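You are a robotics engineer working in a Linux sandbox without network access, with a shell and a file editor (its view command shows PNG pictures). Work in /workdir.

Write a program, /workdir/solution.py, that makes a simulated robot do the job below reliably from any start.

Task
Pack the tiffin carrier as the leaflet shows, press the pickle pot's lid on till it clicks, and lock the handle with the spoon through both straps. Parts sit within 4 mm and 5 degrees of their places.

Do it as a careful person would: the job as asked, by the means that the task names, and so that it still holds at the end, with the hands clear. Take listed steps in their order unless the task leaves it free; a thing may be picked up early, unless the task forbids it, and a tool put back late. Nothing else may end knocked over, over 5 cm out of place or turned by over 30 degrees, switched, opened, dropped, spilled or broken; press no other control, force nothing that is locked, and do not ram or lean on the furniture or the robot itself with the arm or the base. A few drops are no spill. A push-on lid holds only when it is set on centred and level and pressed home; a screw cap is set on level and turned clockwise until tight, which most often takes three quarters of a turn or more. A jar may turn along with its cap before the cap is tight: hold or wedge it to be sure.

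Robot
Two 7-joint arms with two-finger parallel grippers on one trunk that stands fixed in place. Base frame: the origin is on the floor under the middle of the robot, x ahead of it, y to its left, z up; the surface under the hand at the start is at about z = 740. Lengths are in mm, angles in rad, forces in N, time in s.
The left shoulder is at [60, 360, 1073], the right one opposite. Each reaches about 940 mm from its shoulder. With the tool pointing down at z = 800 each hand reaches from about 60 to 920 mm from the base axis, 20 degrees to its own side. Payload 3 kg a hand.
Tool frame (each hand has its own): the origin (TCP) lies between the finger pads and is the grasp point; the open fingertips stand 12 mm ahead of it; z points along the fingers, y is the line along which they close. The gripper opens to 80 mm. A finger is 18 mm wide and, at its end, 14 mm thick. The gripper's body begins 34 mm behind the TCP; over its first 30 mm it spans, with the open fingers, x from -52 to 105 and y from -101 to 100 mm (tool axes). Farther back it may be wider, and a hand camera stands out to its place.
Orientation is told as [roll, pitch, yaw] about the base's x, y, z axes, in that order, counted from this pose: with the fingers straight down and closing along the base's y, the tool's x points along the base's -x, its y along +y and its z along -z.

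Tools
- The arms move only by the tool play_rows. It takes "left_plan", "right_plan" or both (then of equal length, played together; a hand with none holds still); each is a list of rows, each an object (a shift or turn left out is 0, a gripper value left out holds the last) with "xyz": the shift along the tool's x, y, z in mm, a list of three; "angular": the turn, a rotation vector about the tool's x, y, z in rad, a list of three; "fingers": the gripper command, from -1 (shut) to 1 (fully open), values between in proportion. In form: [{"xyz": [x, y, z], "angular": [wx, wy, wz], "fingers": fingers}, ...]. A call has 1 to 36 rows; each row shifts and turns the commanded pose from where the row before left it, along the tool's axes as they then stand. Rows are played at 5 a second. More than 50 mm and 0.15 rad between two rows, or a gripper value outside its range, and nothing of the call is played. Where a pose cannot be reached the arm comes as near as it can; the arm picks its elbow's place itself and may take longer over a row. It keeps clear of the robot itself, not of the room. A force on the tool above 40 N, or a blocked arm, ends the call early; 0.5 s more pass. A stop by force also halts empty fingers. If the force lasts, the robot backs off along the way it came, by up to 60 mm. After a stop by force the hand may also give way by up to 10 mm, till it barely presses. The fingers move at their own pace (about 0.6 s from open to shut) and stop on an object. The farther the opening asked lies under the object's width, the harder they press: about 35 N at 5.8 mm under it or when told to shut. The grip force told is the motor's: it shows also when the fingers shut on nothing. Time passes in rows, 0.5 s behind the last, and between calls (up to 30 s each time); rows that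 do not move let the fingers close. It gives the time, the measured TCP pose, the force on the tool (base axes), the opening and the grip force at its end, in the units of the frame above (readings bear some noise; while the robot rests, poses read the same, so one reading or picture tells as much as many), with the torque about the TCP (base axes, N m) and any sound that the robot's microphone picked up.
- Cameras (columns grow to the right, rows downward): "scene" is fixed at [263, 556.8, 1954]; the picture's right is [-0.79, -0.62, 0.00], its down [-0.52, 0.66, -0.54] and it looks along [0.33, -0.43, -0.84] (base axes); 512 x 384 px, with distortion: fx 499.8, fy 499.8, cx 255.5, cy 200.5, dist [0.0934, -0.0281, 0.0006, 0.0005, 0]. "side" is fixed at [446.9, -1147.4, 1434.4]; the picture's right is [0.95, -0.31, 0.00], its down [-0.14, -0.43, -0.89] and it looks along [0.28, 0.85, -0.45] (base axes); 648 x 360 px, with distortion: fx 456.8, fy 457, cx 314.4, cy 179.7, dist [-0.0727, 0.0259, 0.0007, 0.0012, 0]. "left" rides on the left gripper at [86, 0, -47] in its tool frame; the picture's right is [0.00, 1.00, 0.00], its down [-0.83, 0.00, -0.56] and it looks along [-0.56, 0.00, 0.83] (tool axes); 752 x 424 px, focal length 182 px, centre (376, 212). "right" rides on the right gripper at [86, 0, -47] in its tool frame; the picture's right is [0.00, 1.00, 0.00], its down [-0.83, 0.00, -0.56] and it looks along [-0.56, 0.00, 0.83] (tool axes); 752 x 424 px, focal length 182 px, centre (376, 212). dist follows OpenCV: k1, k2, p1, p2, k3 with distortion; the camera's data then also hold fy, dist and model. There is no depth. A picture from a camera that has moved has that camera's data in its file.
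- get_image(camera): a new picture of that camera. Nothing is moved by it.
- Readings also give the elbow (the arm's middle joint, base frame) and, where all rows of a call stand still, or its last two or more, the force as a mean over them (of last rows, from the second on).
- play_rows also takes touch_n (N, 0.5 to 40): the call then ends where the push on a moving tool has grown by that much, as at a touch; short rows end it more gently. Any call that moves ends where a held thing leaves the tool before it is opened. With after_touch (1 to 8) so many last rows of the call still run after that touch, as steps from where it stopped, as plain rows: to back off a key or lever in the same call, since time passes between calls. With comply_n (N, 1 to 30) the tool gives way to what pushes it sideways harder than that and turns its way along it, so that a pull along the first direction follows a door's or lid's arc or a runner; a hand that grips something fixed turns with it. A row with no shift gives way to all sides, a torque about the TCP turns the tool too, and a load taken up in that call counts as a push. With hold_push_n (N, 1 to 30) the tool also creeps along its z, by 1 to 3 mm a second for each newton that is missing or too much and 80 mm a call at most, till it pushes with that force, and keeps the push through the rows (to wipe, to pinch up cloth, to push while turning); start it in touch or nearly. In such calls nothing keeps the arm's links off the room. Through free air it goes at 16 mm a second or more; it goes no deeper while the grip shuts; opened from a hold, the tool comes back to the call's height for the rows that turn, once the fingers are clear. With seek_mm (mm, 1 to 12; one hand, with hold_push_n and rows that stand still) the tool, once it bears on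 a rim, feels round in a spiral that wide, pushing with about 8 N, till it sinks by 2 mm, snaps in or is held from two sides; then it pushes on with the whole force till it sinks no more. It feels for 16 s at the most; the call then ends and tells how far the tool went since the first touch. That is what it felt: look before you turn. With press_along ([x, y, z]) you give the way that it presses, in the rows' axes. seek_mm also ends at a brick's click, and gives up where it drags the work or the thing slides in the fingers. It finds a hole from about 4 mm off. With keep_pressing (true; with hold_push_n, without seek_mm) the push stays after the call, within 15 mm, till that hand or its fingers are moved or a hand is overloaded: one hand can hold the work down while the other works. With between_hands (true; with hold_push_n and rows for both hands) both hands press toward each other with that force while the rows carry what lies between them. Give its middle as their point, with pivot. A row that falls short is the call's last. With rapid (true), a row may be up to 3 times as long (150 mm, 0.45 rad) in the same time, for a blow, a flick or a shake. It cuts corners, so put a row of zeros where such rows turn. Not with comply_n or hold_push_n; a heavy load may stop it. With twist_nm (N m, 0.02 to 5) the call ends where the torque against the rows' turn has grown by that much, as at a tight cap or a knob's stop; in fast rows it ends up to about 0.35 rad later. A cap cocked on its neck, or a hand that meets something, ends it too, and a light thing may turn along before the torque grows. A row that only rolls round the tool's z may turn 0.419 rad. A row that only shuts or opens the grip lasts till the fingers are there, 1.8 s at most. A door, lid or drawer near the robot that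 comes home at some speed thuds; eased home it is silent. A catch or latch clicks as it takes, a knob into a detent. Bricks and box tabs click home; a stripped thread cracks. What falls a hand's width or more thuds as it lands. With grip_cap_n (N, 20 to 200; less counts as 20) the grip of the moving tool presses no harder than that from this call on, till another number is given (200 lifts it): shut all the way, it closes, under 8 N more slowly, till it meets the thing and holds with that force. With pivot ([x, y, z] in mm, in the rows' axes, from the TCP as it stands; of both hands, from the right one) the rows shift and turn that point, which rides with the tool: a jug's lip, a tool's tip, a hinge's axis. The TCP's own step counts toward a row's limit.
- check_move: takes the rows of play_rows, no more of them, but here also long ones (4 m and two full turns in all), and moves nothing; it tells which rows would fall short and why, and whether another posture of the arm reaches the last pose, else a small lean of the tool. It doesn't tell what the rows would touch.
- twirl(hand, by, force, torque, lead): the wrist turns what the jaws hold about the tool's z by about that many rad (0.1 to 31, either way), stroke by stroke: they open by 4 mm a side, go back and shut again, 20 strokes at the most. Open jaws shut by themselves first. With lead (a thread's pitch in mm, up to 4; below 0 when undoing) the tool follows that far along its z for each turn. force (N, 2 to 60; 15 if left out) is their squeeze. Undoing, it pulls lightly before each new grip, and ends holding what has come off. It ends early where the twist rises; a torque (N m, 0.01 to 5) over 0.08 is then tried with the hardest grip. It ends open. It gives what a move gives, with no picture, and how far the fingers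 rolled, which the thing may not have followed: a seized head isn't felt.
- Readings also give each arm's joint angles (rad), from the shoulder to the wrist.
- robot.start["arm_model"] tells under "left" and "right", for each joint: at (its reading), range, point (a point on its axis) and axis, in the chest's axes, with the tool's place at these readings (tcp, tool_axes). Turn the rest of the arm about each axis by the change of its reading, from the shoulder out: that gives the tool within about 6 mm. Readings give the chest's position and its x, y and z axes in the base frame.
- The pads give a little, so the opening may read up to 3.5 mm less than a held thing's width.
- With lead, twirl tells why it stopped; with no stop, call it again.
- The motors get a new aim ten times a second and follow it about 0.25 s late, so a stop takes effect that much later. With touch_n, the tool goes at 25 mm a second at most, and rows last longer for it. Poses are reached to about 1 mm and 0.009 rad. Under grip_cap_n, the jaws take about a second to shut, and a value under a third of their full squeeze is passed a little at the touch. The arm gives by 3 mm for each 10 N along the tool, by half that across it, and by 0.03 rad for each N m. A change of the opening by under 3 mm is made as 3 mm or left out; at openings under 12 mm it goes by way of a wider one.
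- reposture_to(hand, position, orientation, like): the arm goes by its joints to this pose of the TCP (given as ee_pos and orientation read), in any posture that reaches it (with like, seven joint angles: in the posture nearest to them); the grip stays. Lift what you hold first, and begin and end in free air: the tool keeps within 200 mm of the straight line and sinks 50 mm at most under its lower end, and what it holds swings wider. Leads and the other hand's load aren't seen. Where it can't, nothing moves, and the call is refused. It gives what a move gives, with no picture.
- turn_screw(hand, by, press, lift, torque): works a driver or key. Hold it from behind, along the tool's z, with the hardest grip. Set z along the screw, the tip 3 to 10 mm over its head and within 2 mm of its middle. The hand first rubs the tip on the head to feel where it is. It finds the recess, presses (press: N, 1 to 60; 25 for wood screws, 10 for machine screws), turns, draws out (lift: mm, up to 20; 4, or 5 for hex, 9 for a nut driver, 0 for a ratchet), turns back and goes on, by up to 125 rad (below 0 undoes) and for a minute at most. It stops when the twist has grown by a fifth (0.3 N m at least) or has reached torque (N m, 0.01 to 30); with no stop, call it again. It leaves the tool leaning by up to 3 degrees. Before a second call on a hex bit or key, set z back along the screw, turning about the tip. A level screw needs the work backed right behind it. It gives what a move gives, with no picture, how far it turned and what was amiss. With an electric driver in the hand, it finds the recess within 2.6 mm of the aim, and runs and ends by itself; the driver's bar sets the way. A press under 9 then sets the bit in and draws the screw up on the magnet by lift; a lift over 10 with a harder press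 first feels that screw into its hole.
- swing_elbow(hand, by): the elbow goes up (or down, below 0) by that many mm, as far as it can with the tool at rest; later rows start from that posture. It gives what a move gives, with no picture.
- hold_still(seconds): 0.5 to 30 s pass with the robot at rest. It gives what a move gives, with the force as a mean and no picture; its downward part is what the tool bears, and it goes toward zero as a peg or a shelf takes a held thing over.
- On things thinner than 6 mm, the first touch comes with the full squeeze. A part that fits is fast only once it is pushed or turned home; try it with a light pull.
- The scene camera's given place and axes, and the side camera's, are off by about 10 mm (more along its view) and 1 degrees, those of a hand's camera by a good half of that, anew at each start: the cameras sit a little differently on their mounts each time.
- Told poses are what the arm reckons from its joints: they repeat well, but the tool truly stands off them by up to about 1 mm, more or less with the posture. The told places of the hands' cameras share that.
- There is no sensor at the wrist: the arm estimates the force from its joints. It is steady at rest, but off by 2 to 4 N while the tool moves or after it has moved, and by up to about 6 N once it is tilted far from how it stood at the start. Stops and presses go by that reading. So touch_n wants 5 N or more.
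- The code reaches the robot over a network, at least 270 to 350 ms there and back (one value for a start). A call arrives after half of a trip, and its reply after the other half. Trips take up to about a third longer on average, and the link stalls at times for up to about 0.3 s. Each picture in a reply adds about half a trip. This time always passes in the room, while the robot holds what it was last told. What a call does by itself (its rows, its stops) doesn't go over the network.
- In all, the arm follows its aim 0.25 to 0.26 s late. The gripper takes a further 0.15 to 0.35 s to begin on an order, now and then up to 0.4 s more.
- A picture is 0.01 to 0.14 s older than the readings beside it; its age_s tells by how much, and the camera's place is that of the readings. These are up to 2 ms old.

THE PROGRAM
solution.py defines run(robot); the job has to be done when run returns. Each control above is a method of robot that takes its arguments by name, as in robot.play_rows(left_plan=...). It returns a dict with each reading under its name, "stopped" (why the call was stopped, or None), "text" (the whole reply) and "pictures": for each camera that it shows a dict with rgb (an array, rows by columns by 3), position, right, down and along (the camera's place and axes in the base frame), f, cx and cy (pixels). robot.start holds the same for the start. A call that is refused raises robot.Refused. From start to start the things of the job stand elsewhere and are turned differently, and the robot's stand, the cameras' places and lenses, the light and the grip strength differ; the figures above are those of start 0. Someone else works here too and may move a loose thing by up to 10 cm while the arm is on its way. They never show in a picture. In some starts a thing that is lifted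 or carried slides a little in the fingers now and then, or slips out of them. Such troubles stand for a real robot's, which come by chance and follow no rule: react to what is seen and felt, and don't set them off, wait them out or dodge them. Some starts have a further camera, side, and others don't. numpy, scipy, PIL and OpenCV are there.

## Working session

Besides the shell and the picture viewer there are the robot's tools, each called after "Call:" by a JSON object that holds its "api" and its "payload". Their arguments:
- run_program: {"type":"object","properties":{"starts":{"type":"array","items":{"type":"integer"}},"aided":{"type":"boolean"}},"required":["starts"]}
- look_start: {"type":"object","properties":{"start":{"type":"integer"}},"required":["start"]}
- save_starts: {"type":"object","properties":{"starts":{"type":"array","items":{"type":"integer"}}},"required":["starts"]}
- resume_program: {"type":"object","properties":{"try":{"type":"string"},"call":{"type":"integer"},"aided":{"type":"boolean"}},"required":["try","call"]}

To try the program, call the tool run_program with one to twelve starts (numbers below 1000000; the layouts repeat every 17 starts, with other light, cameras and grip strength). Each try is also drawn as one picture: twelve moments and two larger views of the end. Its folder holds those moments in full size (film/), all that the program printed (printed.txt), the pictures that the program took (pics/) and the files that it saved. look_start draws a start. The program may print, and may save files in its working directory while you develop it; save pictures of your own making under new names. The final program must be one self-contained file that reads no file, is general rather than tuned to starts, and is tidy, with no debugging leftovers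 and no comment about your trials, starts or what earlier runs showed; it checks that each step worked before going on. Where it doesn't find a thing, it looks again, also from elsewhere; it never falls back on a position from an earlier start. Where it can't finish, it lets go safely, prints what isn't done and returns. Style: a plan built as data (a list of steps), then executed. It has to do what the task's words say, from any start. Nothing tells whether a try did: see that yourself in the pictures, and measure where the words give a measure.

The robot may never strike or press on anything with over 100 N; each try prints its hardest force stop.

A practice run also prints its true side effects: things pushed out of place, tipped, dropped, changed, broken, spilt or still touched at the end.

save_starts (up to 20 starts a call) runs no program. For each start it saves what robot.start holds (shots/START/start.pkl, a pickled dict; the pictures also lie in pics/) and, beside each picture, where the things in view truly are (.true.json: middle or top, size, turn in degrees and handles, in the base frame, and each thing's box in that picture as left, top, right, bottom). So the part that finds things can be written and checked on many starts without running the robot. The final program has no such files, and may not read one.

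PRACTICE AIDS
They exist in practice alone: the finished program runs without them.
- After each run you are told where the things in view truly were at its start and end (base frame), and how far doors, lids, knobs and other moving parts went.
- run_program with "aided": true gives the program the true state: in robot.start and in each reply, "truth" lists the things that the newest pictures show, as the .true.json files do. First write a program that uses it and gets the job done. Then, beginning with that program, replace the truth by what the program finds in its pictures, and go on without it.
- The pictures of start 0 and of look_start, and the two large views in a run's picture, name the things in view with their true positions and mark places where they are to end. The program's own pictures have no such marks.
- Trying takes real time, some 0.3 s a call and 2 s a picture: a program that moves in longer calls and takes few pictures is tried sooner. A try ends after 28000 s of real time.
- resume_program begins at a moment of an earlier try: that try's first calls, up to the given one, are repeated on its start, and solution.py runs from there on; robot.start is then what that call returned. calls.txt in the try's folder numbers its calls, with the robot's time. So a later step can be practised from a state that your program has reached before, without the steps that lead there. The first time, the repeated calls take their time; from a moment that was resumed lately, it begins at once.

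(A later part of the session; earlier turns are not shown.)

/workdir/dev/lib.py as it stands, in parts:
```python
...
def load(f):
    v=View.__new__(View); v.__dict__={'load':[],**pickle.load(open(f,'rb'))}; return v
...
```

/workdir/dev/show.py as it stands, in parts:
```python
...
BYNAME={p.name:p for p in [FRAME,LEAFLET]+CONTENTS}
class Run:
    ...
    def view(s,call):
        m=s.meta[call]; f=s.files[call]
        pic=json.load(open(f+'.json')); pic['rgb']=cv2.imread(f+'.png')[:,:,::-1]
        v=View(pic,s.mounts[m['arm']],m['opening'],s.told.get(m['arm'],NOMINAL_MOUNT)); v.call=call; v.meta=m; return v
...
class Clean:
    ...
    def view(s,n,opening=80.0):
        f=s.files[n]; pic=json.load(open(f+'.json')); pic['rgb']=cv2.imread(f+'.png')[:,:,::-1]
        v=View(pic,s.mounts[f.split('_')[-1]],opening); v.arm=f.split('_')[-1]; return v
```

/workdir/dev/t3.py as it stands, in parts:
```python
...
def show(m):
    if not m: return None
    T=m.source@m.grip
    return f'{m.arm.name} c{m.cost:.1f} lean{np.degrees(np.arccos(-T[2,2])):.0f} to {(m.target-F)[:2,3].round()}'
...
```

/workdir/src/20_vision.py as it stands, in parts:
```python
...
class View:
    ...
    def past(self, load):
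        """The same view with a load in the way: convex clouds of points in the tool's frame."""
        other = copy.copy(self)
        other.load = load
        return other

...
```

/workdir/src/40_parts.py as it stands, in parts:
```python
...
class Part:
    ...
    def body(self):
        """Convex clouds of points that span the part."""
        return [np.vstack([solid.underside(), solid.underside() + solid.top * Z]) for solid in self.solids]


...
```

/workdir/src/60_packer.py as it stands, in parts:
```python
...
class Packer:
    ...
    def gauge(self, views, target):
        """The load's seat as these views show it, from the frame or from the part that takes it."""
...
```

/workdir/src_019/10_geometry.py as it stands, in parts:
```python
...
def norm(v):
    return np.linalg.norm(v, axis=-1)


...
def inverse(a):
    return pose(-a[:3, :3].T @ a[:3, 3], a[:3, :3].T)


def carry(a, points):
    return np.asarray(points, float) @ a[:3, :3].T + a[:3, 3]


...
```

```bash
cd /workdir && cp dev/clean_058.py solution.py; grep -v "SHORT\| detect" runs/059_start400006/log.txt | cut -c1-190 | sed -n 1,150p
```

```text
[0 0s] ===== 0 find the parts
[13 21s] TOLD [-0. -0. -0.]
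[13 21s] MOUNT [ 0.3  0.6 -1.6] [ 0.3 -0.   0.5]
[26 46s] TOLD [-0.  0. -0.]
[26 46s] MOUNT [-2.5 -4.9  2.4] [-0.1  0.2  0.2]
[26 46s] ===== 1 stand the frame where both hands reach it
[26 46s] TAKE frame right lean -0.0 cost 3.0 to [774.8  -6.1 740. ] y-110.0 t0.0
[29 82s]    take frame d [ 1.3 -0.9  1.8] [ 0.  0. -1.] 0.75/213 [762.8 -54.1 741.8] y-90.4 t0.0 TRUE [764, -53, 837] z740 y-90 t0
[31 84s]    take frame d [-0.2  0.3  1.4] [ 0.  0. -0.] 0.81/457 [763.1 -53.9 741.4] y-90.4 t0.0 TRUE [764, -53, 837] z740 y-90 t0
[33 87s]    take frame d [-0.   0.2  1.4] [0. 0. 0.] 0.79/673 [763.3 -53.9 741.4] y-90.4 t0.0 TRUE [764, -53, 837] z740 y-90 t0
[37 92s]    held [1.4 1.2 1.3] [ 0.1 -0.4 -0.5] 0.75/206 disp2.7 o2.7 at [762.8 -55.6 753.4] y-90.4 t0.5 TRUE [765, -54, 850] z752 y-90 t1
[39 95s]    held [ 0.5 -0.3  1.1] [-0.4 -0.3 -0.2] 0.69/183 disp1.8 o2.7 at [774.   -4.9 754.5] y-109.8 t0.5 TRUE [775, -5, 850] z752 y-109 t1
[41 100s]    STOP stopped in row 8 (right hand): the force on the tool changed by as muc [419.9, 450.8, 1079.4] [752.7, -62.9, 914.5]
[45 104s]    locate frame d [-0.3  1.1  1. ] [ 0.2 -0.1 -0.6] 0.72/221 [776.   -6.2 741. ] y-110.6 t0.2 TRUE [776, -5, 837] z740 y-110 t0
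[49 108s]    locate frame d [-0.3  0.9  1.2] [ 0.1 -0.1 -0.5] 0.77/674 [775.8  -6.2 741.2] y-110.5 t0.2 TRUE [776, -5, 837] z740 y-110 t0
[49 108s] ===== 2 set the rice tin in the frame
[49 108s] TAKE rice tin left lean -0.0 cost 0.2 to [775.8  -6.2 744. ] y69.5 t0.0
[50 112s]    MOVED tiffin frame [776.0, -5.0, 837.0] [722.0, -40.0, 837.0] yaw -110.0 -104.0 tilt 0
[53 117s]    take tin d [-0.5  0.2 -0.7] [0. 0. 0.] 0.87/157 [608.3 244.9 739.3] y160.0 t0.0 TRUE [609, 244, 766] z740 y-124 t0
[55 119s]    take tin d [-0.1 -0.2 -0.7] [0. 0. 0.] 0.86/290 [608.5 245.1 739.3] y160.0 t0.0 TRUE [609, 244, 766] z740 y-124 t0
[57 123s]    take tin d [-0.1 -0.1 -0.4] [0. 0. 0.] 0.81/398 [608.6 245.1 739.6] y160.0 t0.0 TRUE [609, 244, 766] z740 y-124 t0
[61 127s]    held [ 0.5  0.6 -0.9] [ 0.2 -0.5 -0. ] 0.86/108 disp1.6 o3.5 at [608.7 245.  754.5] y160.4 t0.3 TRUE [608, 243, 780] z754 y-123 t0
[62 133s]    MOVED tiffin frame [722.0, -40.0, 837.0] [725.0, -40.0, 837.0] yaw -104.0 -107.0 tilt 0
[63 133s]    held [ 0.7  0.3 -0.1] [ 0.2 -0.7 -0. ] 0.79/99 disp1.1 o3.5 at [812.5 -17.4 946.8] y69.7 t0.2 TRUE [812, -18, 973] z946 y146 t1
[63 133s]    gauge outline d [ 1.9 -2.5  0.2] [ 0.  0. -0.] 0.10/16 [772.8  -7.1 740.2] y-110.6 t0.0 TRUE [725, -40, 837] z740 y-107 t0
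[63 133s] TROUBLE the frame is not where it was
[66 141s]    held [-19.3  -1.6   3.3] [-1.9 24.1  0.2] 0.93/113 disp31.7 o3.5 at [612.3 245.5 756.3] y159.5 t0.4 TRUE [620, 242, 784] z730 y-120 t25
[68 148s]    STOP stopped in row 8 (left hand): the force on the tool changed by as much [590.6, 191.9, 792.7] [421.4, -450.4, 1080.0]
[72 152s]    locate tin d [ 0.7  0.5 -0.6] [ 0.1 -0.2 -0. ] 0.88/137 [607.9 244.9 739.4] y160.0 t0.3 TRUE [608, 244, 766] z740 y-121 t0
[76 156s]    locate tin d [ 0.7  0.4 -0.6] [ 0.  -0.2  0. ] 0.87/395 [607.8 245.  739.4] y160.0 t0.2 TRUE [608, 244, 766] z740 y-121 t0
[86 175s]    as_it_lies outline d [-0.1  0.2  1.6] [ 0.1  0.  -0.1] 0.79/683 [724.8 -40.2 741.6] y72.1 t0.1 TRUE [725, -39, 837] z740 y-108 t0
[86 175s]    as_it_lies outline d [-0.   0.   1.5] [0. 0. 0.] 0.78/671 [725.  -40.2 741.5] y72.2 t0.0 TRUE [725, -39, 837] z740 y-108 t0
[86 175s] TAKE frame right lean -0.0 cost 3.0 to [774.8  -6.1 740. ] y-110.0 t0.0
[89 211s]    take frame d [ 0.2 -0.5  1.5] [ 0.   0.  -1.1] 0.86/244 [724.5 -40.3 741.5] y-108.9 t0.0 TRUE [725, -39, 837] z740 y-108 t0
[91 213s]    take frame d [-0.1  0.1  1.5] [0.  0.  0.2] 0.83/470 [724.6 -40.3 741.5] y-108.7 t0.0 TRUE [725, -39, 837] z740 y-108 t0
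[93 216s]    take frame d [-0.   0.2  1.5] [0. 0. 0.] 0.78/679 [724.8 -40.3 741.5] y-108.6 t0.0 TRUE [725, -39, 837] z740 y-108 t0
[93 216s]      confirms 0.68/202
[97 221s]    held [1.1 0.5 1.3] [ 0.1 -0.4 -1. ] 0.72/199 disp2.6 o2.7 at [725.4 -41.7 753.1] y-109.1 t0.2 TRUE [726, -41, 850] z752 y-109 t0
[99 224s]    held [ 0.2 -0.1  0.1] [-0.1 -0.1  0.1] 0.70/192 disp0.5 o2.7 at [774.8  -4.8 754.8] y-110.0 t0.2 TRUE [775, -4, 851] z753 y-109 t0
[101 230s]    STOP stopped in row 10 (right hand): the force on the tool changed by as mu [419.2, 449.3, 1080.0] [753.4, -63.4, 914.4]
[105 234s]    locate frame d [ 0.1 -0.8  1. ] [ 0.2 -0.1  0.2] 0.75/227 [774.1  -6.  741. ] y-109.8 t0.2 TRUE [775, -5, 837] z740 y-109 t0
[109 238s]    locate frame d [ 0.2 -0.8  1.4] [ 0.1 -0.1  0.1] 0.77/675 [774.   -6.  741.4] y-109.9 t0.2 TRUE [775, -5, 837] z740 y-109 t0
[109 238s] TAKE rice tin left lean -0.0 cost 0.2 to [774.  -6. 744.] y70.1 t0.0
[113 246s]    take tin d [ 0.3  0.1 -0.5] [0. 0. 0.] 0.88/159 [607.5 245.  739.5] y160.0 t0.0 TRUE [608, 244, 766] z740 y-121 t0
[115 248s]    take tin d [-0.2 -0.2 -0.5] [0. 0. 0.] 0.84/284 [607.8 245.1 739.5] y160.0 t0.0 TRUE [608, 244, 766] z740 y-121 t0
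[117 251s]    take tin d [-0.1  0.  -0.3] [0. 0. 0.] 0.78/385 [607.9 245.  739.7] y160.0 t0.0 TRUE [608, 244, 766] z740 y-121 t0
[121 256s]    held [ 0.1  0.6 -1.5] [0.2 0.2 0. ] 0.86/107 disp1.9 o3.1 at [607.3 244.1 754.1] y160.1 t0.3 TRUE [607, 243, 779] z752 y-120 t1
[123 262s]    held [ 0.2  0.2 -0. ] [ 0.1 -0.2 -0. ] 0.78/97 disp0.4 o3.1 at [811.7 -16.4 946.6] y70.2 t0.3 TRUE [811, -17, 973] z947 y150 t0
[123 262s]    gauge outline d [-2.4 -0.3 -0.4] [0.  0.  0.5] 0.93/183 [774.5  -3.7 739.6] y-109.4 t0.0 TRUE [775, -5, 837] z740 y-109 t0
[125 264s]    held [-0.1  0.  -0. ] [ 0.  0. -0.] 0.78/97 disp0.1 o3.1 at [774.8  -4.2 947.5] y70.2 t0.1 TRUE [774, -5, 974] z948 y150 t0
[125 264s]    gauge outline d [ 0.1 -0.1 -0.8] [ 0.  0. -0.] 0.90/328 [774.4  -3.7 739.2] y-109.4 t0.0 TRUE [775, -5, 837] z740 y-109 t0
[127 266s]    held [-0.1  0.  -0. ] [ 0.1  0.1 -0. ] 0.74/93 disp0.2 o3.1 at [774.2  -3.4 940.9] y70.7 t0.2 TRUE [774, -4, 967] z941 y150 t0
[127 266s]    gauge outline d [-0.  -0.  -0.7] [ 0.  0. -0.] 0.90/476 [774.4  -3.7 739.3] y-109.5 t0.0 TRUE [775, -5, 837] z740 y-109 t0
[129 269s]    held [-0.1  0.  -0. ] [ 0.1  0.1 -0. ] 0.75/94 disp0.2 o3.1 at [774.9  -3.7 928.8] y70.7 t0.2 TRUE [774, -5, 955] z929 y150 t0
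[131 271s]    held [-0.   0.  -0.1] [ 0.1  0.1 -0. ] 0.74/93 disp0.2 o3.1 at [774.3  -3.8 912.4] y70.2 t0.4 TRUE [774, -5, 939] z913 y150 t0
[133 274s]    held [-0.   0.1 -0. ] [ 0.1  0.1 -0. ] 0.82/103 disp0.2 o3.1 at [774.3  -3.3 894.4] y70.7 t0.2 TRUE [774, -4, 921] z895 y150 t0
[135 276s]    held [-0.   0.2 -0. ] [ 0.1  0.1 -0. ] 0.85/107 disp0.2 o3.1 at [773.8  -4.  875.5] y70.7 t0.4 TRUE [773, -5, 902] z875 y150 t1
[137 280s]    held [-0.1  0.  -0.1] [ 0.1  0.1 -0. ] 0.64/80 disp0.3 o3.1 at [774.8  -2.7 824.7] y70.2 t0.1 TRUE [774, -4, 851] z825 y150 t0
[139 284s]    held [-0.2  0.  -0.1] [ 0.1  0.1 -0. ] 0.66/82 disp0.4 o3.1 at [775.2  -4.4 752.2] y70.7 t0.1 TRUE [774, -5, 779] z752 y150 t0
[140 289s]    STOP stopped in row 13 (left hand): the force on the tool changed by as muc [721.2, 13.4, 794.3] [419.6, -449.3, 1080.0]
[144 293s]    locate tin d [-1.1  0.1 -0.6] [0.2 0.1 0. ] 0.71/105 [774.   -4.7 743.4] y70.5 t0.2 TRUE [774, -6, 770] z744 y150 t0
[148 297s]    locate tin d [-0.9  0.2 -0.6] [ 0.1 -0.1 -0. ] 0.76/322 [773.9  -4.5 743.4] y70.5 t0.1 TRUE [774, -6, 770] z744 y150 t0
[148 297s] ===== 3 set the curry tin on the rice tin
[148 297s] TAKE curry tin right lean -0.0 cost 0.2 to [774.4  -3.7 790. ] y80.5 t0.0
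[152 308s]    take tin d [0.6 0.1 1.8] [0. 0. 0.] 0.95/171 [ 812.8 -252.3  741.8] y20.0 t0.0 TRUE [813, -251, 766] z740 y-47 t0
[154 310s]    take tin d [0.2 0.1 1.7] [0. 0. 0.] 0.95/323 [ 813.  -252.1  741.7] y20.0 t0.0 TRUE [813, -251, 766] z740 y-47 t0
[156 314s]    take tin d [0.1 0.  2. ] [0. 0. 0.] 0.88/434 [ 813.1 -252.1  742. ] y20.0 t0.0 TRUE [813, -251, 766] z740 y-47 t0
[160 318s]    held [0.1 0.2 1.3] [ 0.  -0.1  0. ] 0.82/103 disp1.4 o3.5 at [ 812.7 -252.3  754.3] y20.0 t0.2 TRUE [812, -251, 780] z753 y-47 t0
[162 324s]    held [-0.   0.2  0. ] [0.1 0.  0. ] 0.70/87 disp0.3 o3.5 at [822.9 -25.7 946.7] y80.3 t0.3 TRUE [823, -25, 971] z945 y13 t0
[162 324s]    gauge outline d [ 2.6 -0.3  2.7] [0.  0.  1.6] 0.71/188 [773.2  -6.  742.7] y-107.9 t0.0 TRUE [775, -5, 837] z740 y-109 t0
[164 326s]    held [ 0. -0. -0.] [-0. -0. -0.] 0.72/90 disp0.0 o3.5 at [773.   -5.7 946.1] y82.0 t0.2 TRUE [773, -5, 971] z944 y15 t0
[164 326s]    gauge outline d [-0.  -0.1  2.4] [ 0.   0.  -0.1] 0.66/322 [773.1  -6.  742.4] y-108.0 t0.0 TRUE [775, -5, 837] z740 y-109 t0
[166 328s]    held [-0.  0. -0.] [ 0. -0. -0.] 0.75/94 disp0.1 o3.5 at [773.3  -5.8 941.4] y82.0 t0.2 TRUE [773, -5, 966] z940 y15 t0
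[166 328s]    gauge outline d [0.1 0.  2.6] [ 0.   0.  -0.1] 0.66/472 [773.1  -6.1 742.6] y-108.1 t0.0 TRUE [775, -5, 837] z740 y-109 t0
[168 330s]    held [ 0.1 -0.  -0.1] [ 0. -0. -0.] 0.75/94 disp0.1 o3.5 at [773.7  -5.5 928.2] y82.0 t0.1 TRUE [773, -5, 953] z927 y15 t0
[170 333s]    held [ 0.   0.  -0.1] [ 0. -0.  0.] 0.71/89 disp0.1 o3.5 at [773.   -6.4 912.4] y82.0 t0.1 TRUE [773, -5, 937] z911 y15 t0
[172 335s]    held [-0.3 -0.1  0. ] [-0.1  0.4 -0. ] 0.70/87 disp0.5 o3.5 at [772.6  -6.7 894.7] y81.6 t0.1 TRUE [772, -6, 919] z892 y14 t1
[174 338s]    held [-0.2 -0.   0. ] [-0.   0.4 -0. ] 0.68/84 disp0.5 o3.5 at [773.   -6.  875.2] y81.6 t0.1 TRUE [773, -5, 900] z873 y14 t1
[176 342s]    held [-0.4  0.1  0.2] [0.  0.3 0. ] 0.46/57 disp0.6 o3.5 at [773.5  -6.4 824.5] y82.0 t0.3 TRUE [773, -6, 849] z822 y15 t1
[178 345s]    held [-0.2  0.2  0.1] [0.  0.3 0. ] 0.49/61 disp0.5 o3.5 at [773.2  -5.5 798.7] y82.1 t0.2 TRUE [773, -5, 823] z797 y15 t0
[179 349s]    STOP stopped in row 10 (right hand): the force on the tool changed by as mu [418.8, 448.2, 1079.3] [717.6, 3.0, 839.1]
[183 353s]    locate tin d [0.8 0.6 1.7] [ 0.  -0.1  0. ] 0.55/78 [772.6  -5.2 791.7] y81.9 t0.1 TRUE [772, -4, 816] z790 y15 t0
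[187 357s]    locate tin d [0.6 0.9 1.8] [0. 0. 0.] 0.61/228 [772.3  -5.4 791.8] y81.9 t0.0 TRUE [772, -4, 816] z790 y15 t0
[187 357s] ===== 4 set the salad tin on the curry tin
[187 357s] TAKE salad tin left lean -0.0 cost 0.2 to [773.1  -6.1 836. ] y71.9 t0.0
[191 367s]    take tin d [-0.2 -0.1 -0.8] [0. 0. 0.] 0.96/172 [826.3 258.5 739.2] y150.0 t0.0 TRUE [826, 257, 766] z740 y142 t0
[193 369s]    take tin d [ 0.1 -0.1 -0.6] [0. 0. 0.] 0.92/310 [826.2 258.7 739.4] y150.0 t0.0 TRUE [826, 257, 766] z740 y142 t0
[195 372s]    take tin d [-0.1  0.  -0.5] [0. 0. 0.] 0.88/433 [826.3 258.6 739.5] y150.0 t0.0 TRUE [826, 257, 766] z740 y142 t0
[199 377s]    held [-0.2  0.5 -0.6] [ 0.1 -0.1  0. ] 0.91/114 disp0.9 o2.7 at [825.9 258.6 754. ] y150.3 t0.2 TRUE [826, 257, 780] z754 y142 t0
[201 383s]    held [ 0.3  0.2 -0. ] [ 0.1 -0.1 -0. ] 0.75/94 disp0.4 o2.7 at [812.3 -14.4 946.2] y72.0 t0.5 TRUE [811, -15, 973] z946 y64 t1
[201 383s]    gauge outline d [-3.  -1.5  0.4] [ 0.   0.  -2.8] 0.83/188 [772.6  -2.8 740.4] y-110.9 t0.0 TRUE [775, -5, 837] z740 y-109 t0
[203 385s]    held [ 0.1  0.1 -0. ] [ 0. -0. -0.] 0.75/94 disp0.1 o2.7 at [772.9  -3.2 946.7] y68.9 t0.3 TRUE [772, -4, 973] z947 y61 t0
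[203 385s]    gauge outline d [0.1 0.  0.1] [ 0.  0. -0.] 0.78/334 [772.5  -2.9 740.1] y-110.9 t0.0 TRUE [775, -5, 837] z740 y-109 t0
[205 387s]    held [ 0.   0.1 -0.1] [ 0. -0. -0.] 0.78/98 disp0.1 o2.7 at [772.7  -3.2 940.2] y68.9 t0.1 TRUE [772, -4, 967] z941 y60 t0
[205 387s]    gauge outline d [ 0. -0. -0.] [0. 0. 0.] 0.78/489 [772.5  -2.9 740. ] y-110.9 t0.0 TRUE [775, -5, 837] z740 y-109 t0
[207 389s]    held [ 0.1  0.1 -0. ] [ 0.1 -0.  -0. ] 0.75/95 disp0.2 o2.7 at [772.4  -2.6 928.4] y69.4 t0.2 TRUE [772, -3, 955] z929 y61 t0
[209 392s]    held [ 0.   0.1 -0.1] [ 0.1 -0.  -0. ] 0.73/91 disp0.2 o2.7 at [772.9  -2.8 912.9] y69.0 t0.1 TRUE [772, -4, 939] z913 y61 t0
[211 395s]    held [ 0.   0.1 -0.1] [ 0.1  0.  -0. ] 0.82/102 disp0.2 o2.7 at [772.3  -2.2 894.5] y69.1 t0.2 TRUE [772, -3, 921] z895 y61 t0
[213 397s]    held [-0.   0.1 -0. ] [0.1 0.1 0. ] 0.85/106 disp0.2 o2.7 at [772.8  -3.  875. ] y69.0 t0.2 TRUE [772, -4, 902] z875 y61 t0
[215 400s]    held [-0.1  0.1 -0.1] [ 0.1  0.1 -0. ] 0.66/83 disp0.3 o2.7 at [771.8  -3.3 845.2] y69.1 t0.2 TRUE [771, -4, 872] z845 y61 t0
[216 404s]    STOP stopped in row 14 (left hand): the force on the tool changed by as muc [720.1, 16.8, 885.7] [419.0, -447.7, 1080.3]
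[220 408s]    locate tin d [-0.3  0.3 -0.6] [ 0.2  0.1 -0. ] 0.87/87 [772.1  -3.1 835.4] y69.1 t0.2 TRUE [772, -4, 862] z836 y61 t0
[224 412s]    locate tin d [-0.1  0.4 -0.7] [ 0.   0.1 -0. ] 0.87/306 [772.1  -2.8 835.3] y69.1 t0.1 TRUE [772, -4, 862] z836 y61 t0
[224 412s] ===== 5 set the pickle pot in the salad tin
[224 412s] TAKE pickle pot right lean 12.0 cost 10.0 to [772.5  -2.9 846. ] y39.1 t0.0
[228 423s]    take pot d [-0.1 -2.9  0.5] [0. 0. 0.] 0.97/105 [557.5  29.6 740.5] y40.0 t0.0 TRUE [557, 31, 754] z740 y-70 t0
[230 425s]    take pot d [-0.3 -0.1  1. ] [0. 0. 0.] 0.95/207 [557.4  29.3 741. ] y40.0 t0.0 TRUE [557, 31, 754] z740 y-70 t0
[232 428s]    take pot d [-0.2 -0.1  1.4] [0. 0. 0.] 0.88/287 [557.2  29.1 741.4] y40.0 t0.0 TRUE [557, 31, 754] z740 y-70 t0
[236 433s]    held [0.  0.1 1.6] [-0.1  0.6  0. ] 0.66/61 disp1.8 o41.3 at [557.4  29.8 753.2] y40.0 t0.1 TRUE [556, 31, 768] z754 y-70 t0
[238 437s]    held [-0.1  0.1  0.1] [ 0.3 -0.  -0. ] 0.68/63 disp0.3 o41.3 at [728.4  50.6 947.3] y39.1 t0.2 TRUE [728, 51, 960] z946 y-71 t1
[238 437s]    gauge tin d [2.4 0.1 1.1] [0. 0. 0.] 0.79/143 [771.7  -5.1 837.1] y-110.9 t0.0 TRUE [772, -4, 862] z836 y61 t0
[240 440s]    held [-0.  -0.   0.1] [-0.  -0.1  0. ] 0.67/58 disp0.2 o41.3 at [771.6  -4.8 946.3] y39.2 t0.2 TRUE [771, -4, 959] z945 y-71 t1
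[240 440s]    gauge tin d [ 0.2 -0.3  1.3] [0. 0. 0.] 0.73/263 [771.4  -5.2 837.3] y-110.9 t0.0 TRUE [772, -4, 862] z836 y61 t0
[242 442s]    held [-0.1  0.1  0.1] [-0.1 -0.1  0. ] 0.68/62 disp0.2 o41.3 at [771.1  -5.5 941.6] y39.2 t0.3 TRUE [771, -5, 954] z940 y-71 t0
[242 442s]    gauge tin d [-0.  -0.1  1.4] [0. 0. 0.] 0.74/400 [771.3  -5.1 837.4] y-110.9 t0.0 TRUE [772, -4, 862] z836 y61 t0
[244 444s]    held [0.3 0.  0. ] [-0.1 -0.2  0. ] 0.70/64 disp0.3 o41.3 at [771.5  -4.7 928.3] y38.7 t0.2 TRUE [771, -5, 941] z927 y-71 t1
[246 447s]    held [ 0.2 -0.1  0. ] [-0.  -0.1  0. ] 0.70/64 disp0.2 o41.3 at [771.5  -5.1 912.9] y39.2 t0.2 TRUE [771, -5, 926] z911 y-71 t1
[248 449s]    held [ 0.5 -0.1 -0. ] [-0.2 -0.1  0. ] 0.70/66 disp0.6 o41.3 at [771.5  -5.2 894.8] y39.2 t0.3 TRUE [771, -5, 908] z894 y-71 t0
[250 452s]    held [-0.  -0.1  0. ] [-0.3  0.   0. ] 0.65/56 disp0.2 o41.3 at [771.2  -5.5 874.5] y39.2 t0.1 TRUE [771, -5, 887] z873 y-71 t1
[252 455s]    held [ 0.4  0.2 -0. ] [-0.3  0.3 -0. ] 0.55/44 disp0.6 o41.3 at [771.7  -5.3 855.4] y39.2 t0.1 TRUE [771, -5, 868] z854 y-71 t1
[253 458s]    STOP stopped in row 8 (right hand): the force on the tool changed by as muc [418.4, 448.6, 1079.6] [770.8, -5.6, 872.5]
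[254 460s]    MOVED pickle pot [771.0, -5.0, 863.0] [771.0, -3.0, 860.0] yaw -71.0 -72.0 tilt 0
[257 463s]    locate pot d [0.4 0.8 1.4] [-0.   0.8 -0. ] 0.69/45 [771.1  -4.3 847.4] y39.1 t0.8 TRUE [771, -3, 860] z846 y-72 t0
[261 467s]    locate pot d [-0.8  1.1  1.8] [-0.   0.9 -0. ] 0.81/165 [770.   -4.8 847.8] y39.1 t0.9 TRUE [771, -3, 860] z846 y-72 t0
[261 467s] ===== 6 lay the pot's lid on the pot
[261 467s] TAKE pot lid left lean -12.0 cost 9.9 to [772.5  -2.9 867.5] y-150.9 t0.0
[265 476s]    take pot_lid d [ 0.4  0.  -1.6] [0. 0. 0.] 1.00/68 [759.  124.1 738.4] y50.0 t0.0 TRUE [759, 123, 746] z740 y161 t0
[267 478s]    take pot_lid d [-0.2  0.1 -1.4] [0. 0. 0.] 0.99/135 [758.8 124.  738.6] y50.0 t0.0 TRUE [759, 123, 746] z740 y161 t0
[269 482s]    take pot_lid d [ 0.  -0.1 -1.3] [0. 0. 0.] 0.96/196 [758.9 123.9 738.7] y50.0 t0.0 TRUE [759, 123, 746] z740 y161 t0
[273 487s]    held [-1.4  0.1 -1.9] [-0.1  0.1 -0. ] 1.00/50 disp2.4 o46.4 at [759.8 124.2 754.3] y50.1 t0.4 TRUE [759, 122, 759] z753 y161 t1
[276 499s]    held [ 0.3  0.  -0.4] [0.1 0.  0. ] 0.98/49 disp0.5 o46.4 at [739.   58.  946.9] y-150.6 t0.2 TRUE [738, 57, 954] z948 y-39 t0
[276 499s]    gauge pot d [-0.1 -1.9 -0.6] [0. 0. 0.] 0.92/93 [770.8  -2.1 845.4] y-110.9 t0.0 TRUE [771, -3, 860] z846 y-72 t0
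[278 501s]    held [0. 0. 0.] [0.2 0.  0. ] 1.00/50 disp0.1 o46.4 at [770.8  -2.3 947.3] y-151.1 t0.3 TRUE [770, -3, 954] z949 y-40 t0
[278 501s]    gauge pot d [ 0.5  0.1 -1.3] [0. 0. 0.] 0.90/182 [770.8  -2.6 844.7] y-110.9 t0.0 TRUE [771, -3, 860] z846 y-72 t0
[280 502s]    held [-0. -0.  0.] [ 0.3 -0.  -0. ] 1.00/50 disp0.1 o46.4 at [770.7  -3.  940.2] y-150.8 t0.2 TRUE [770, -4, 947] z942 y-40 t0
[280 502s]    gauge pot d [-0.1  0.1 -1.1] [0. 0. 0.] 0.90/265 [770.9  -2.5 844.9] y-110.9 t0.0 TRUE [771, -3, 860] z846 y-72 t0
[282 504s]    held [-0. -0.  0.] [ 0.4  0.1 -0. ] 1.00/50 disp0.2 o46.4 at [770.8  -2.2 929.1] y-150.7 t0.2 TRUE [771, -3, 936] z931 y-40 t0
[284 507s]    held [-0.  -0.   0.1] [0.1 0.  0. ] 1.00/50 disp0.1 o46.4 at [770.7  -2.8 912.3] y-151.2 t0.3 TRUE [770, -3, 919] z913 y-40 t1
[286 509s]    held [ 0.  -0.  -0.1] [ 0.1 -0.3  0. ] 1.00/50 disp0.2 o46.4 at [770.8  -2.6 894.6] y-150.7 t0.2 TRUE [770, -3, 902] z896 y-40 t0
[288 511s]    held [ 0.2 -0.1 -0.1] [ 0.2 -0.2  0. ] 0.88/44 disp0.3 o46.4 at [771.3  -2.6 876.4] y-150.7 t0.3 TRUE [771, -3, 884] z878 y-40 t1
[289 515s]    STOP stopped in row 15 (left hand): the force on the tool changed by as muc [770.0, -3.6, 880.8] [417.4, -447.0, 1081.8]
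[293 520s]    locate pot_lid d [ 0.7 -0.3 -1.9] [-1.  -0.8  0. ] 0.79/41 [770.1  -2.6 865.6] y-150.9 t1.3 TRUE [770, -3, 873] z867 y-40 t0
[297 524s]    locate pot_lid d [ 0.7 -0.6 -2. ] [ 0.2 -1.1  0. ] 0.72/119 [770.   -2.3 865.5] y-150.9 t1.1 TRUE [770, -3, 873] z867 y-40 t0
[297 524s] ===== 7 press the pot's lid on till it clicks
[301 530s]    press pot_lid d [ 1.5 -2.  -1.4] [0. 0. 0.] 0.65/45 [770.3  -1.8 866.1] y-150.9 t0.0 TRUE [770, -3, 873] z867 y-40 t0
[301 530s]      confirms 0.67/46
[305 534s]    press pot_lid d [ 1.6 -1.8 -1.4] [0. 0. 0.] 0.70/83 [770.2  -2.1 866.1] y-150.9 t0.0 TRUE [770, -3, 873] z867 y-40 t0
[305 534s]      confirms 0.65/32
[305 534s]    press outline d [-0.  -1.5 -0.4] [ 0.   0.  -0.6] 0.73/379 [771.1  -2.3 739.6] y-111.5 t0.0 TRUE [770, -3, 873] z867 y-40 t0
[307 538s]    STOP stopped in row 8 (left hand): the force on the tool changed by as much [770.2, -2.2, 891.9] [417.4, -447.0, 1081.8]
```

```bash
cd /workdir && grep -v "SHORT\| detect\|   held \|   take " runs/059_start400006/log.txt | cut -c1-190 | sed -n '/===== 7/,$p'
```

```text
[297 524s] ===== 7 press the pot's lid on till it clicks
[301 530s]    press pot_lid d [ 1.5 -2.  -1.4] [0. 0. 0.] 0.65/45 [770.3  -1.8 866.1] y-150.9 t0.0 TRUE [770, -3, 873] z867 y-40 t0
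[301 530s]      confirms 0.67/46
[305 534s]    press pot_lid d [ 1.6 -1.8 -1.4] [0. 0. 0.] 0.70/83 [770.2  -2.1 866.1] y-150.9 t0.0 TRUE [770, -3, 873] z867 y-40 t0
[305 534s]      confirms 0.65/32
[305 534s]    press outline d [-0.  -1.5 -0.4] [ 0.   0.  -0.6] 0.73/379 [771.1  -2.3 739.6] y-111.5 t0.0 TRUE [770, -3, 873] z867 y-40 t0
[307 538s]    STOP stopped in row 8 (left hand): the force on the tool changed by as much [770.2, -2.2, 891.9] [417.4, -447.0, 1081.8]
[317 551s]    HEARD snap
[321 555s] ===== 8 lay the tiffin lid on the salad tin
[321 555s] TAKE tiffin lid left lean -12.0 cost 5.8 to [772.5  -2.9 882. ] y-150.9 t0.0
[334 575s]    gauge outline d [-0.1 -0.8 -1.2] [ 0.   0.  -1.7] 0.73/115 [771.8  -2.5 738.8] y-112.6 t0.0 TRUE [775, -5, 837] z740 y-109 t0
[336 577s]    gauge outline d [ 0.1  0.  -0.8] [ 0.   0.  -0.2] 0.71/214 [771.8  -2.6 739.2] y-112.8 t0.0 TRUE [775, -5, 837] z740 y-109 t0
[338 578s]    gauge outline d [-0.   0.  -1.1] [0.  0.  0.3] 0.73/316 [771.8  -2.6 738.9] y-112.6 t0.0 TRUE [775, -5, 837] z740 y-109 t0
[345 590s]    STOP stopped in row 15 (left hand): the force on the tool changed by as muc [772.0, -3.0, 908.0] [417.6, -447.1, 1081.6]
[349 594s]    locate lid d [ 0.   0.1 -0.6] [-0.2 -0.5  0. ] 0.83/79 [771.9  -2.7 881.4] y-152.5 t0.5 TRUE [771, -4, 896] z882 y-106 t0
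[353 597s]    locate lid d [-0.1 -0.2 -0.5] [-0.1 -0.4  0. ] 0.90/285 [771.8  -2.4 881.5] y-152.6 t0.4 TRUE [771, -4, 896] z882 y-106 t0
[353 597s] ===== 9 slip the handle over both straps
[353 597s] TAKE handle right lean -0.0 cost 3.7 to [771.8  -2.6 910. ] y67.4 t0.0
[367 624s]    gauge outline d [ 2.1 -0.4  1.1] [0.  0.  0.2] 0.54/132 [770.6  -4.3 741.1] y-112.3 t0.0 TRUE [775, -5, 837] z740 y-109 t0
[369 626s]    gauge outline d [0.4 0.3 1.6] [0.  0.  0.2] 0.54/187 [770.8  -4.8 741.6] y-112.1 t0.0 TRUE [775, -5, 837] z740 y-109 t0
[371 628s]    gauge outline d [0.1 0.1 1.7] [0. 0. 0.] 0.54/246 [770.8  -5.  741.7] y-112.1 t0.0 TRUE [775, -5, 837] z740 y-109 t0
[372 631s]    STOP stopped in row 3 (right hand): the force on the tool changed by as muc [420.3, 449.6, 1078.4] [771.9, -5.9, 969.5]
[374 634s]    STOP stopped in row 1 (right hand): the force on the tool changed by as muc [420.3, 449.6, 1078.4] [771.6, -6.4, 970.0]
[378 638s]    gauge outline d [-0.2 -0.6  1.2] [ 0.   0.  -0.6] 0.55/135 [770.3  -4.6 741.2] y-112.6 t0.0 TRUE [774, -5, 837] z740 y-109 t0
[380 640s]    gauge outline d [0.4 0.3 1.7] [0.  0.  0.2] 0.55/191 [770.4  -5.1 741.7] y-112.4 t0.0 TRUE [774, -5, 837] z740 y-109 t0
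[382 642s]    gauge outline d [ 0.  -0.   1.7] [0. 0. 0.] 0.55/251 [770.4  -5.1 741.7] y-112.4 t0.0 TRUE [774, -5, 837] z740 y-109 t0
[383 645s]    STOP stopped in row 3 (right hand): the force on the tool changed by as muc [420.2, 449.6, 1078.4] [770.9, -5.5, 972.8]
[387 650s]    MOVED chicken rice tin [774.0, -6.0, 770.0] [771.0, -7.0, 770.0] yaw 149.0 146.0 tilt 0
[387 650s]    MOVED curry tin [773.0, -5.0, 816.0] [770.0, -6.0, 816.0] yaw 14.0 11.0 tilt 0
[387 650s]    MOVED salad tin [771.0, -4.0, 862.0] [768.0, -4.0, 862.0] yaw 60.0 57.0 tilt 0
[387 650s]    MOVED tiffin lid [771.0, -4.0, 896.0] [768.0, -5.0, 896.0] yaw -106.0 -109.0 tilt 0
[389 654s]    STOP stopped in row 12 (right hand): the force on the tool changed by as mu [420.2, 449.6, 1078.4] [770.6, -5.4, 948.7]
[390 655s]    MOVED tiffin handle [770.0, -4.0, 935.0] [771.0, -4.0, 935.0] yaw -113.0 -113.0 tilt 0
[393 658s]    locate handle d [ 0.3 -0.6  0.8] [ 0.1  0.1 -0.4] 0.72/79 [771.1  -5.1 910.8] y67.2 t0.2 TRUE [771, -4, 935] z910 y-113 t0
[397 662s]    locate handle d [ 0.3 -0.4  0.8] [-0.1 -0.1 -0.5] 0.66/256 [770.9  -5.  910.8] y67.2 t0.1 TRUE [771, -4, 935] z910 y-113 t0
[397 662s] ===== 10 lock the handle with the spoon through both straps
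[397 662s] TAKE spoon right lean 15.0 cost 12.8 to [765.9 -16.2 917. ] y-112.4 t0.0
[410 683s]    gauge outline d [4.9 1.3 1.3] [ 0.   0.  -0.2] 0.70/118 [769.8 -10.1 741.3] y-112.6 t0.0 TRUE [772, -6, 837] z740 y-113 t0
[416 693s]    watch head d [-5.5 -0.2 -1.9] [ 0.   0.  -0.3] 0.62/628 [771.7  -4.9 738.1] y-112.9 t0.0 
[416 693s]    watch straps d [0.2 0.1 0. ] [0.  0.  0.2] 0.88/235 [771.7  -5.1 738.1] y-112.7 t0.0 
[417 693s]    held_spoon spoon d [-1.2  0.3 -3.4] [ 0.2 -0.4 -0.4] 0.81/253 [ 701.5 -175.6  914.7] y-112.8 t0.6 
[417 693s]    held_spoon straps d [-0.   0.  -0.5] [0. 0. 0.] 0.67/51 [771.7  -5.1 737.6] y-112.7 t0.0 
[417 693s]    held_spoon d [-1.1  0.3 -3.3] [ 0.1 -0.5 -0.3] 0.58/257 tip,bowl in frame [ 84.4   1.1  -2.5 262.3   1.2  -0.8]
[422 700s]    watch head d [-0.1 -0.1 -0. ] [ 0.   0.  -0.1] 0.65/653 [771.7  -5.  738.1] y-112.8 t0.0 
[422 700s]    watch straps d [0.1 0.1 0. ] [0. 0. 0.] 0.86/227 [771.7  -5.1 738.1] y-112.7 t0.0 
[423 700s]    held_spoon spoon d [ 0.1  0.1 -0.1] [ 0.2  0.1 -0.1] 0.83/259 [ 702.7 -171.1  916.1] y-113.3 t0.0 
[423 700s]    held_spoon straps d [ 0.  -0.7 -0.7] [0. 0. 0.] 0.64/50 [771.1  -4.8 737.4] y-112.7 t0.0 
[423 700s]    held_spoon d [-0.6 -0.5  0.2] [-0.1  0.2  0.9] 0.64/285 tip,bowl in frame [ 79.   -0.8   0.4 257.    0.5  -0.1]
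[423 700s]    carrier head d [-0.1  0.   0. ] [0. 0. 0.] 0.69/332 [771.8  -5.  738.1] y-112.7 t0.0 
[426 703s]    carrier head d [-0.2 -0.   0. ] [0. 0. 0.] 0.67/325 [771.8  -4.9 738.1] y-112.7 t0.0 
[429 706s]    carrier head d [-0.2  0.   0. ] [0. 0. 0.] 0.68/328 [771.8  -4.9 738.1] y-112.7 t0.0 
[432 709s]    carrier head d [-0.2 -0.   0. ] [0. 0. 0.] 0.67/326 [771.8  -4.9 738.1] y-112.7 t0.0 
[435 714s]    carrier head d [-0.2  0.   0. ] [0. 0. 0.] 0.68/333 [771.8  -5.  738.1] y-112.7 t0.0 
[438 718s]    carrier head d [-0.3 -0.   0. ] [0. 0. 0.] 0.70/340 [771.8  -4.9 738.1] y-112.7 t0.0 
[441 723s]    carrier head d [-0.3 -0.   0. ] [0. 0. 0.] 0.67/331 [771.8  -4.9 738.1] y-112.7 t0.0 
[444 726s]    carrier head d [-0.3  0.   0. ] [0. 0. 0.] 0.66/319 [771.8  -4.8 738.1] y-112.7 t0.0 
[447 729s]    carrier head d [-0.2 -0.   0. ] [0. 0. 0.] 0.62/302 [771.8  -4.9 738.1] y-112.7 t0.0 
[450 732s]    carrier head d [-0.3 -0.   0. ] [0. 0. 0.] 0.66/321 [771.8  -4.9 738.1] y-112.7 t0.0 
[454 741s] ===== 11 see that the spoon lies in its place
[458 744s]    settle head d [-0.3 -0.6  1.1] [0.  0.  0.4] 0.39/361 [769.4  -9.6 741.1] y-112.1 t0.0 TRUE [767, -15, 915] z912 y-113 t0
[458 744s]    settle bowl d [-4.2 -1.6 -0.5] [0. 0. 0.] 0.66/58 [764.9 -16.2 917.6] y-112.1 t0.0 TRUE [767, -15, 915] z912 y-113 t0
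[462 753s]    MOVED tiffin spoon [767.0, -15.0, 915.0] [765.0, -18.0, 915.0] yaw -113.0 -113.0 tilt 0
[469 760s]    settle head d [-6.  -0.9  0.5] [ 0.   0.  -0.2] 0.37/342 [771.3  -4.3 740.5] y-112.7 t0.0 TRUE [766, -19, 915] z912 y-113 t0
[469 760s]    settle bowl d [ 5.5 -0.3 -0.1] [0. 0. 0.] 0.76/67 [764.2 -20.3 917.4] y-112.7 t0.0 TRUE [766, -19, 915] z912 y-113 t0
[473 770s]    MOVED tiffin spoon [766.0, -19.0, 915.0] [768.0, -13.0, 915.0] yaw -113.0 -113.0 tilt 0
[480 777s]    settle head d [-0.3 -0.7  1.1] [0.  0.  0.4] 0.36/326 [769.2  -9.6 741.1] y-112.2 t0.0 TRUE [768, -14, 915] z912 y-113 t0
[480 777s]    settle bowl d [-5.9 -1.2 -0.5] [0. 0. 0.] 0.64/56 [765.9 -14.8 917.6] y-112.2 t0.0 TRUE [768, -14, 915] z912 y-113 t0
[484 787s]    MOVED tiffin spoon [768.0, -14.0, 915.0] [766.0, -19.0, 915.0] yaw -113.0 -113.0 tilt 0
[491 794s]    settle head d [-0.6 -0.7  0.8] [0.  0.  0.3] 0.37/339 [769.4  -9.3 740.8] y-112.3 t0.0 TRUE [766, -19, 915] z912 y-113 t0
[491 794s]    settle bowl d [-0.1 -1.2 -0.2] [0. 0. 0.] 0.74/65 [763.8 -19.8 917.6] y-112.3 t0.0 TRUE [766, -19, 915] z912 y-113 t0
[491 794s] ===== 12 take the hands away
[492 799s] DONE
```

```bash
cd /workdir && cat > /tmp/offs.py <<'E'
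import glob,pickle,numpy as np,os
np.set_printoptions(precision=1,suppress=True,linewidth=200)
names=['chicken rice tin','curry tin','salad tin','pickle pot','pickle pot lid','tiffin lid','tiffin handle']
rows=[]
for d in sorted(glob.glob('/workdir/runs/0[3-5]*')):
    if not os.path.exists(d+'/meta.pk') or not os.path.exists(d+'/log.txt') or 'DONE' not in open(d+'/log.txt').read(): continue
    M=pickle.load(open(d+'/meta.pk','rb'))['META']
    if not M: continue
    m=M[max(M)]
    if 'spoon' not in m['packed'] : continue
    T=m['truth']
    try:
        f=np.array(T['tiffin frame']['centre'][:2]); y=np.radians(T['tiffin frame']['yaw']); R=np.array([[np.cos(y),np.sin(y)],[-np.sin(y),np.cos(y)]])
        o=np.array([R@(np.array(T[n]['centre'][:2])-f) for n in names])
    except KeyError: continue
    rows.append((d.split('/')[-1],o))
print(len(rows))
A=np.array([o for _,o in rows]); N=np.linalg.norm(A,axis=2)
for k,n in enumerate(names): print(f'{n:18s} rms along {A[:,k,0].std():.2f} across {A[:,k,1].std():.2f}  max {N[:,k].max():.1f}  >3: {(N[:,k]>3).sum()}  >4: {(N[:,k]>4).sum()}')
for (n,o),r in zip(rows,N):
    if r.max()>2.9: print(n,r)
E
python3 /tmp/offs.py
```

```text
38
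chicken rice tin   rms along 0.62 across 0.72  max 2.0  >3: 0  >4: 0
curry tin          rms along 0.66 across 1.06  max 3.6  >3: 1  >4: 0
salad tin          rms along 0.74 across 1.35  max 4.5  >3: 2  >4: 1
pickle pot         rms along 0.85 across 1.60  max 5.0  >3: 3  >4: 1
pickle pot lid     rms along 0.85 across 1.60  max 5.0  >3: 3  >4: 1
tiffin lid         rms along 0.66 across 1.14  max 4.1  >3: 1  >4: 1
tiffin handle      rms along 0.97 across 0.68  max 2.2  >3: 0  >4: 0
033_start31 [2.  3.6 3.6 5.  5.  2.2 2. ]
033_start56 [1. 1. 1. 3. 3. 1. 1.]
037_start72 [1.  0.  2.2 3.  3.  0.  1. ]
037_start73 [0.  2.2 3.  3.6 3.6 1.4 1.4]
059_start400006 [1.4 2.  4.5 3.2 3.2 4.1 2.2]
```

```bash
cd /workdir && cat dev/lib.py | head -30; cat > dev/ev_gauge.py <<'E'
exec(open('/workdir/dev/show.py').read())
import os,sys
from multiprocessing import Pool
np.set_printoptions(precision=2,suppress=True,linewidth=200)
TN={'rice tin':'chicken rice tin','curry tin':'curry tin','salad tin':'salad tin','tiffin lid':'tiffin lid'}
def cases(d):
    out=[]
    try: R=Run(d.split('/')[-1])
    except Exception as e: return out
    if R.dir!=d: R.dir=d
    for call,who,vs,guess,place,play in R.fits:
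        if who!='gauge' or len(vs)!=3 or not play[5]: continue
        m=R.meta[vs[-1]]
        if not m['load'] or m['load'][0] not in('curry tin','salad tin','tiffin lid','handle'): continue
        try: views=[R.view(c) for c in vs]
        except Exception: continue
        part=BYNAME[m['load'][0]]
        views=[v.past([carry(inverse(v.meta['load'][1]),c) for c in part.body()]) for v in views]
        for v in views: v.meta=None
        packed=[n for n in m['packed'] if n in TN]
        if not packed: continue
        T=m['truth']; out.append(dict(run=d.split('/')[-1],call=call,part=part.name,packed=m['packed'],top=packed[-1],views=views,guess=guess,place=place,
              frame=np.array(T['tiffin frame']['centre'][:2]),yaw=T['tiffin frame']['yaw'],tin=np.array(T[TN[packed[-1]]]['centre'][:2])))
    return out
if __name__=='__main__':
    ds=[d for d in sorted(glob.glob('/workdir/runs/0[3-5]*')) if os.path.exists(d+'/meta.pk') and os.path.exists(d+'/state_1.st')]
    print(len(ds))
    with Pool(8) as p: C=sum(p.map(cases,ds),[])
    print(len(C)); pickle.dump(C,open('/tmp/gauge.pk','wb'))
E
nproc; time python3 dev/ev_gauge.py; ls -la /tmp/gauge.pk
```

```text
import glob,pickle,sys,time,json
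for _f in sorted(glob.glob('/workdir/src/*.py')):
    exec(compile(open(_f).read(),_f,'exec'))
View.__init__.__defaults__=(NOMINAL_MOUNT,80.0,NOMINAL_MOUNT)
np.set_printoptions(precision=3,suppress=True,linewidth=200)
def mount_of(x): return nudged(NOMINAL_MOUNT,np.r_[x[:3],np.array(x[3:6])/100])
def rect(v,T,xr,yr,k,gamma=0.7,grid=10):
    A,B=np.meshgrid(np.arange(*xr,1/k),np.arange(yr[1],yr[0],-1/k))
    uv=v.project(carry(T,np.stack([A,B,0*A],-1)))
    im=sample(v.rgb,uv)[:,:,::-1]
    im=np.ascontiguousarray((255*(im/255.)**gamma).astype(np.uint8))
    if grid:
        for x in np.arange(np.ceil(xr[0]/grid)*grid,xr[1],grid):
            c=int(round((x-xr[0])*k)); im[::6,c]=(0,255,0) if x else (0,0,255); cv2.putText(im,'%g'%x,(c+1,10),0,0.33,(0,255,255),1)
        for y in np.arange(np.ceil(yr[0]/grid)*grid,yr[1],grid):
            c=min(int(round((yr[1]-y)*k)),im.shape[0]-1); im[c,::6]=(0,255,0) if y else (0,0,255); cv2.putText(im,'%g'%y,(0,c-1),0,0.33,(0,255,255),1)
    return im
def tile(ims,cols,out='/workdir/view/a.png'):
    h=max(i.shape[0] for i in ims); w=max(i.shape[1] for i in ims); rows=(len(ims)+cols-1)//cols
    M=np.zeros((rows*h,cols*w,3),np.uint8)
    for k,i in enumerate(ims): M[k//cols*h:k//cols*h+i.shape[0],k%cols*w:k%cols*w+i.shape[1]]=i
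    cv2.imwrite(out,M)
def load(f):
    v=View.__new__(View); v.__dict__={'load':[],**pickle.load(open(f,'rb'))}; return v
def state(f):
    st=pickle.load(open(f,'rb')); B={p.name:p for p in [FRAME,LEAFLET]+CONTENTS}; arms=[]
    for d in st['arms']:
        a=Arm.__new__(Arm); a.__dict__.update(d); arms.append(a)
    d=st['L']; return arms,Layout(d['table'],{B[n]:P for n,P in d['places'].items()},tuple(B[n] for n in d['packed']),[Solid(**f) for f in d['fixtures']],d['worktop'])
2
44
163
-rw-r--r-- 1 agent agent 469604716 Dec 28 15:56 /tmp/gauge.pk
real	0m5.206s
user	0m6.993s
sys	0m1.782s
```

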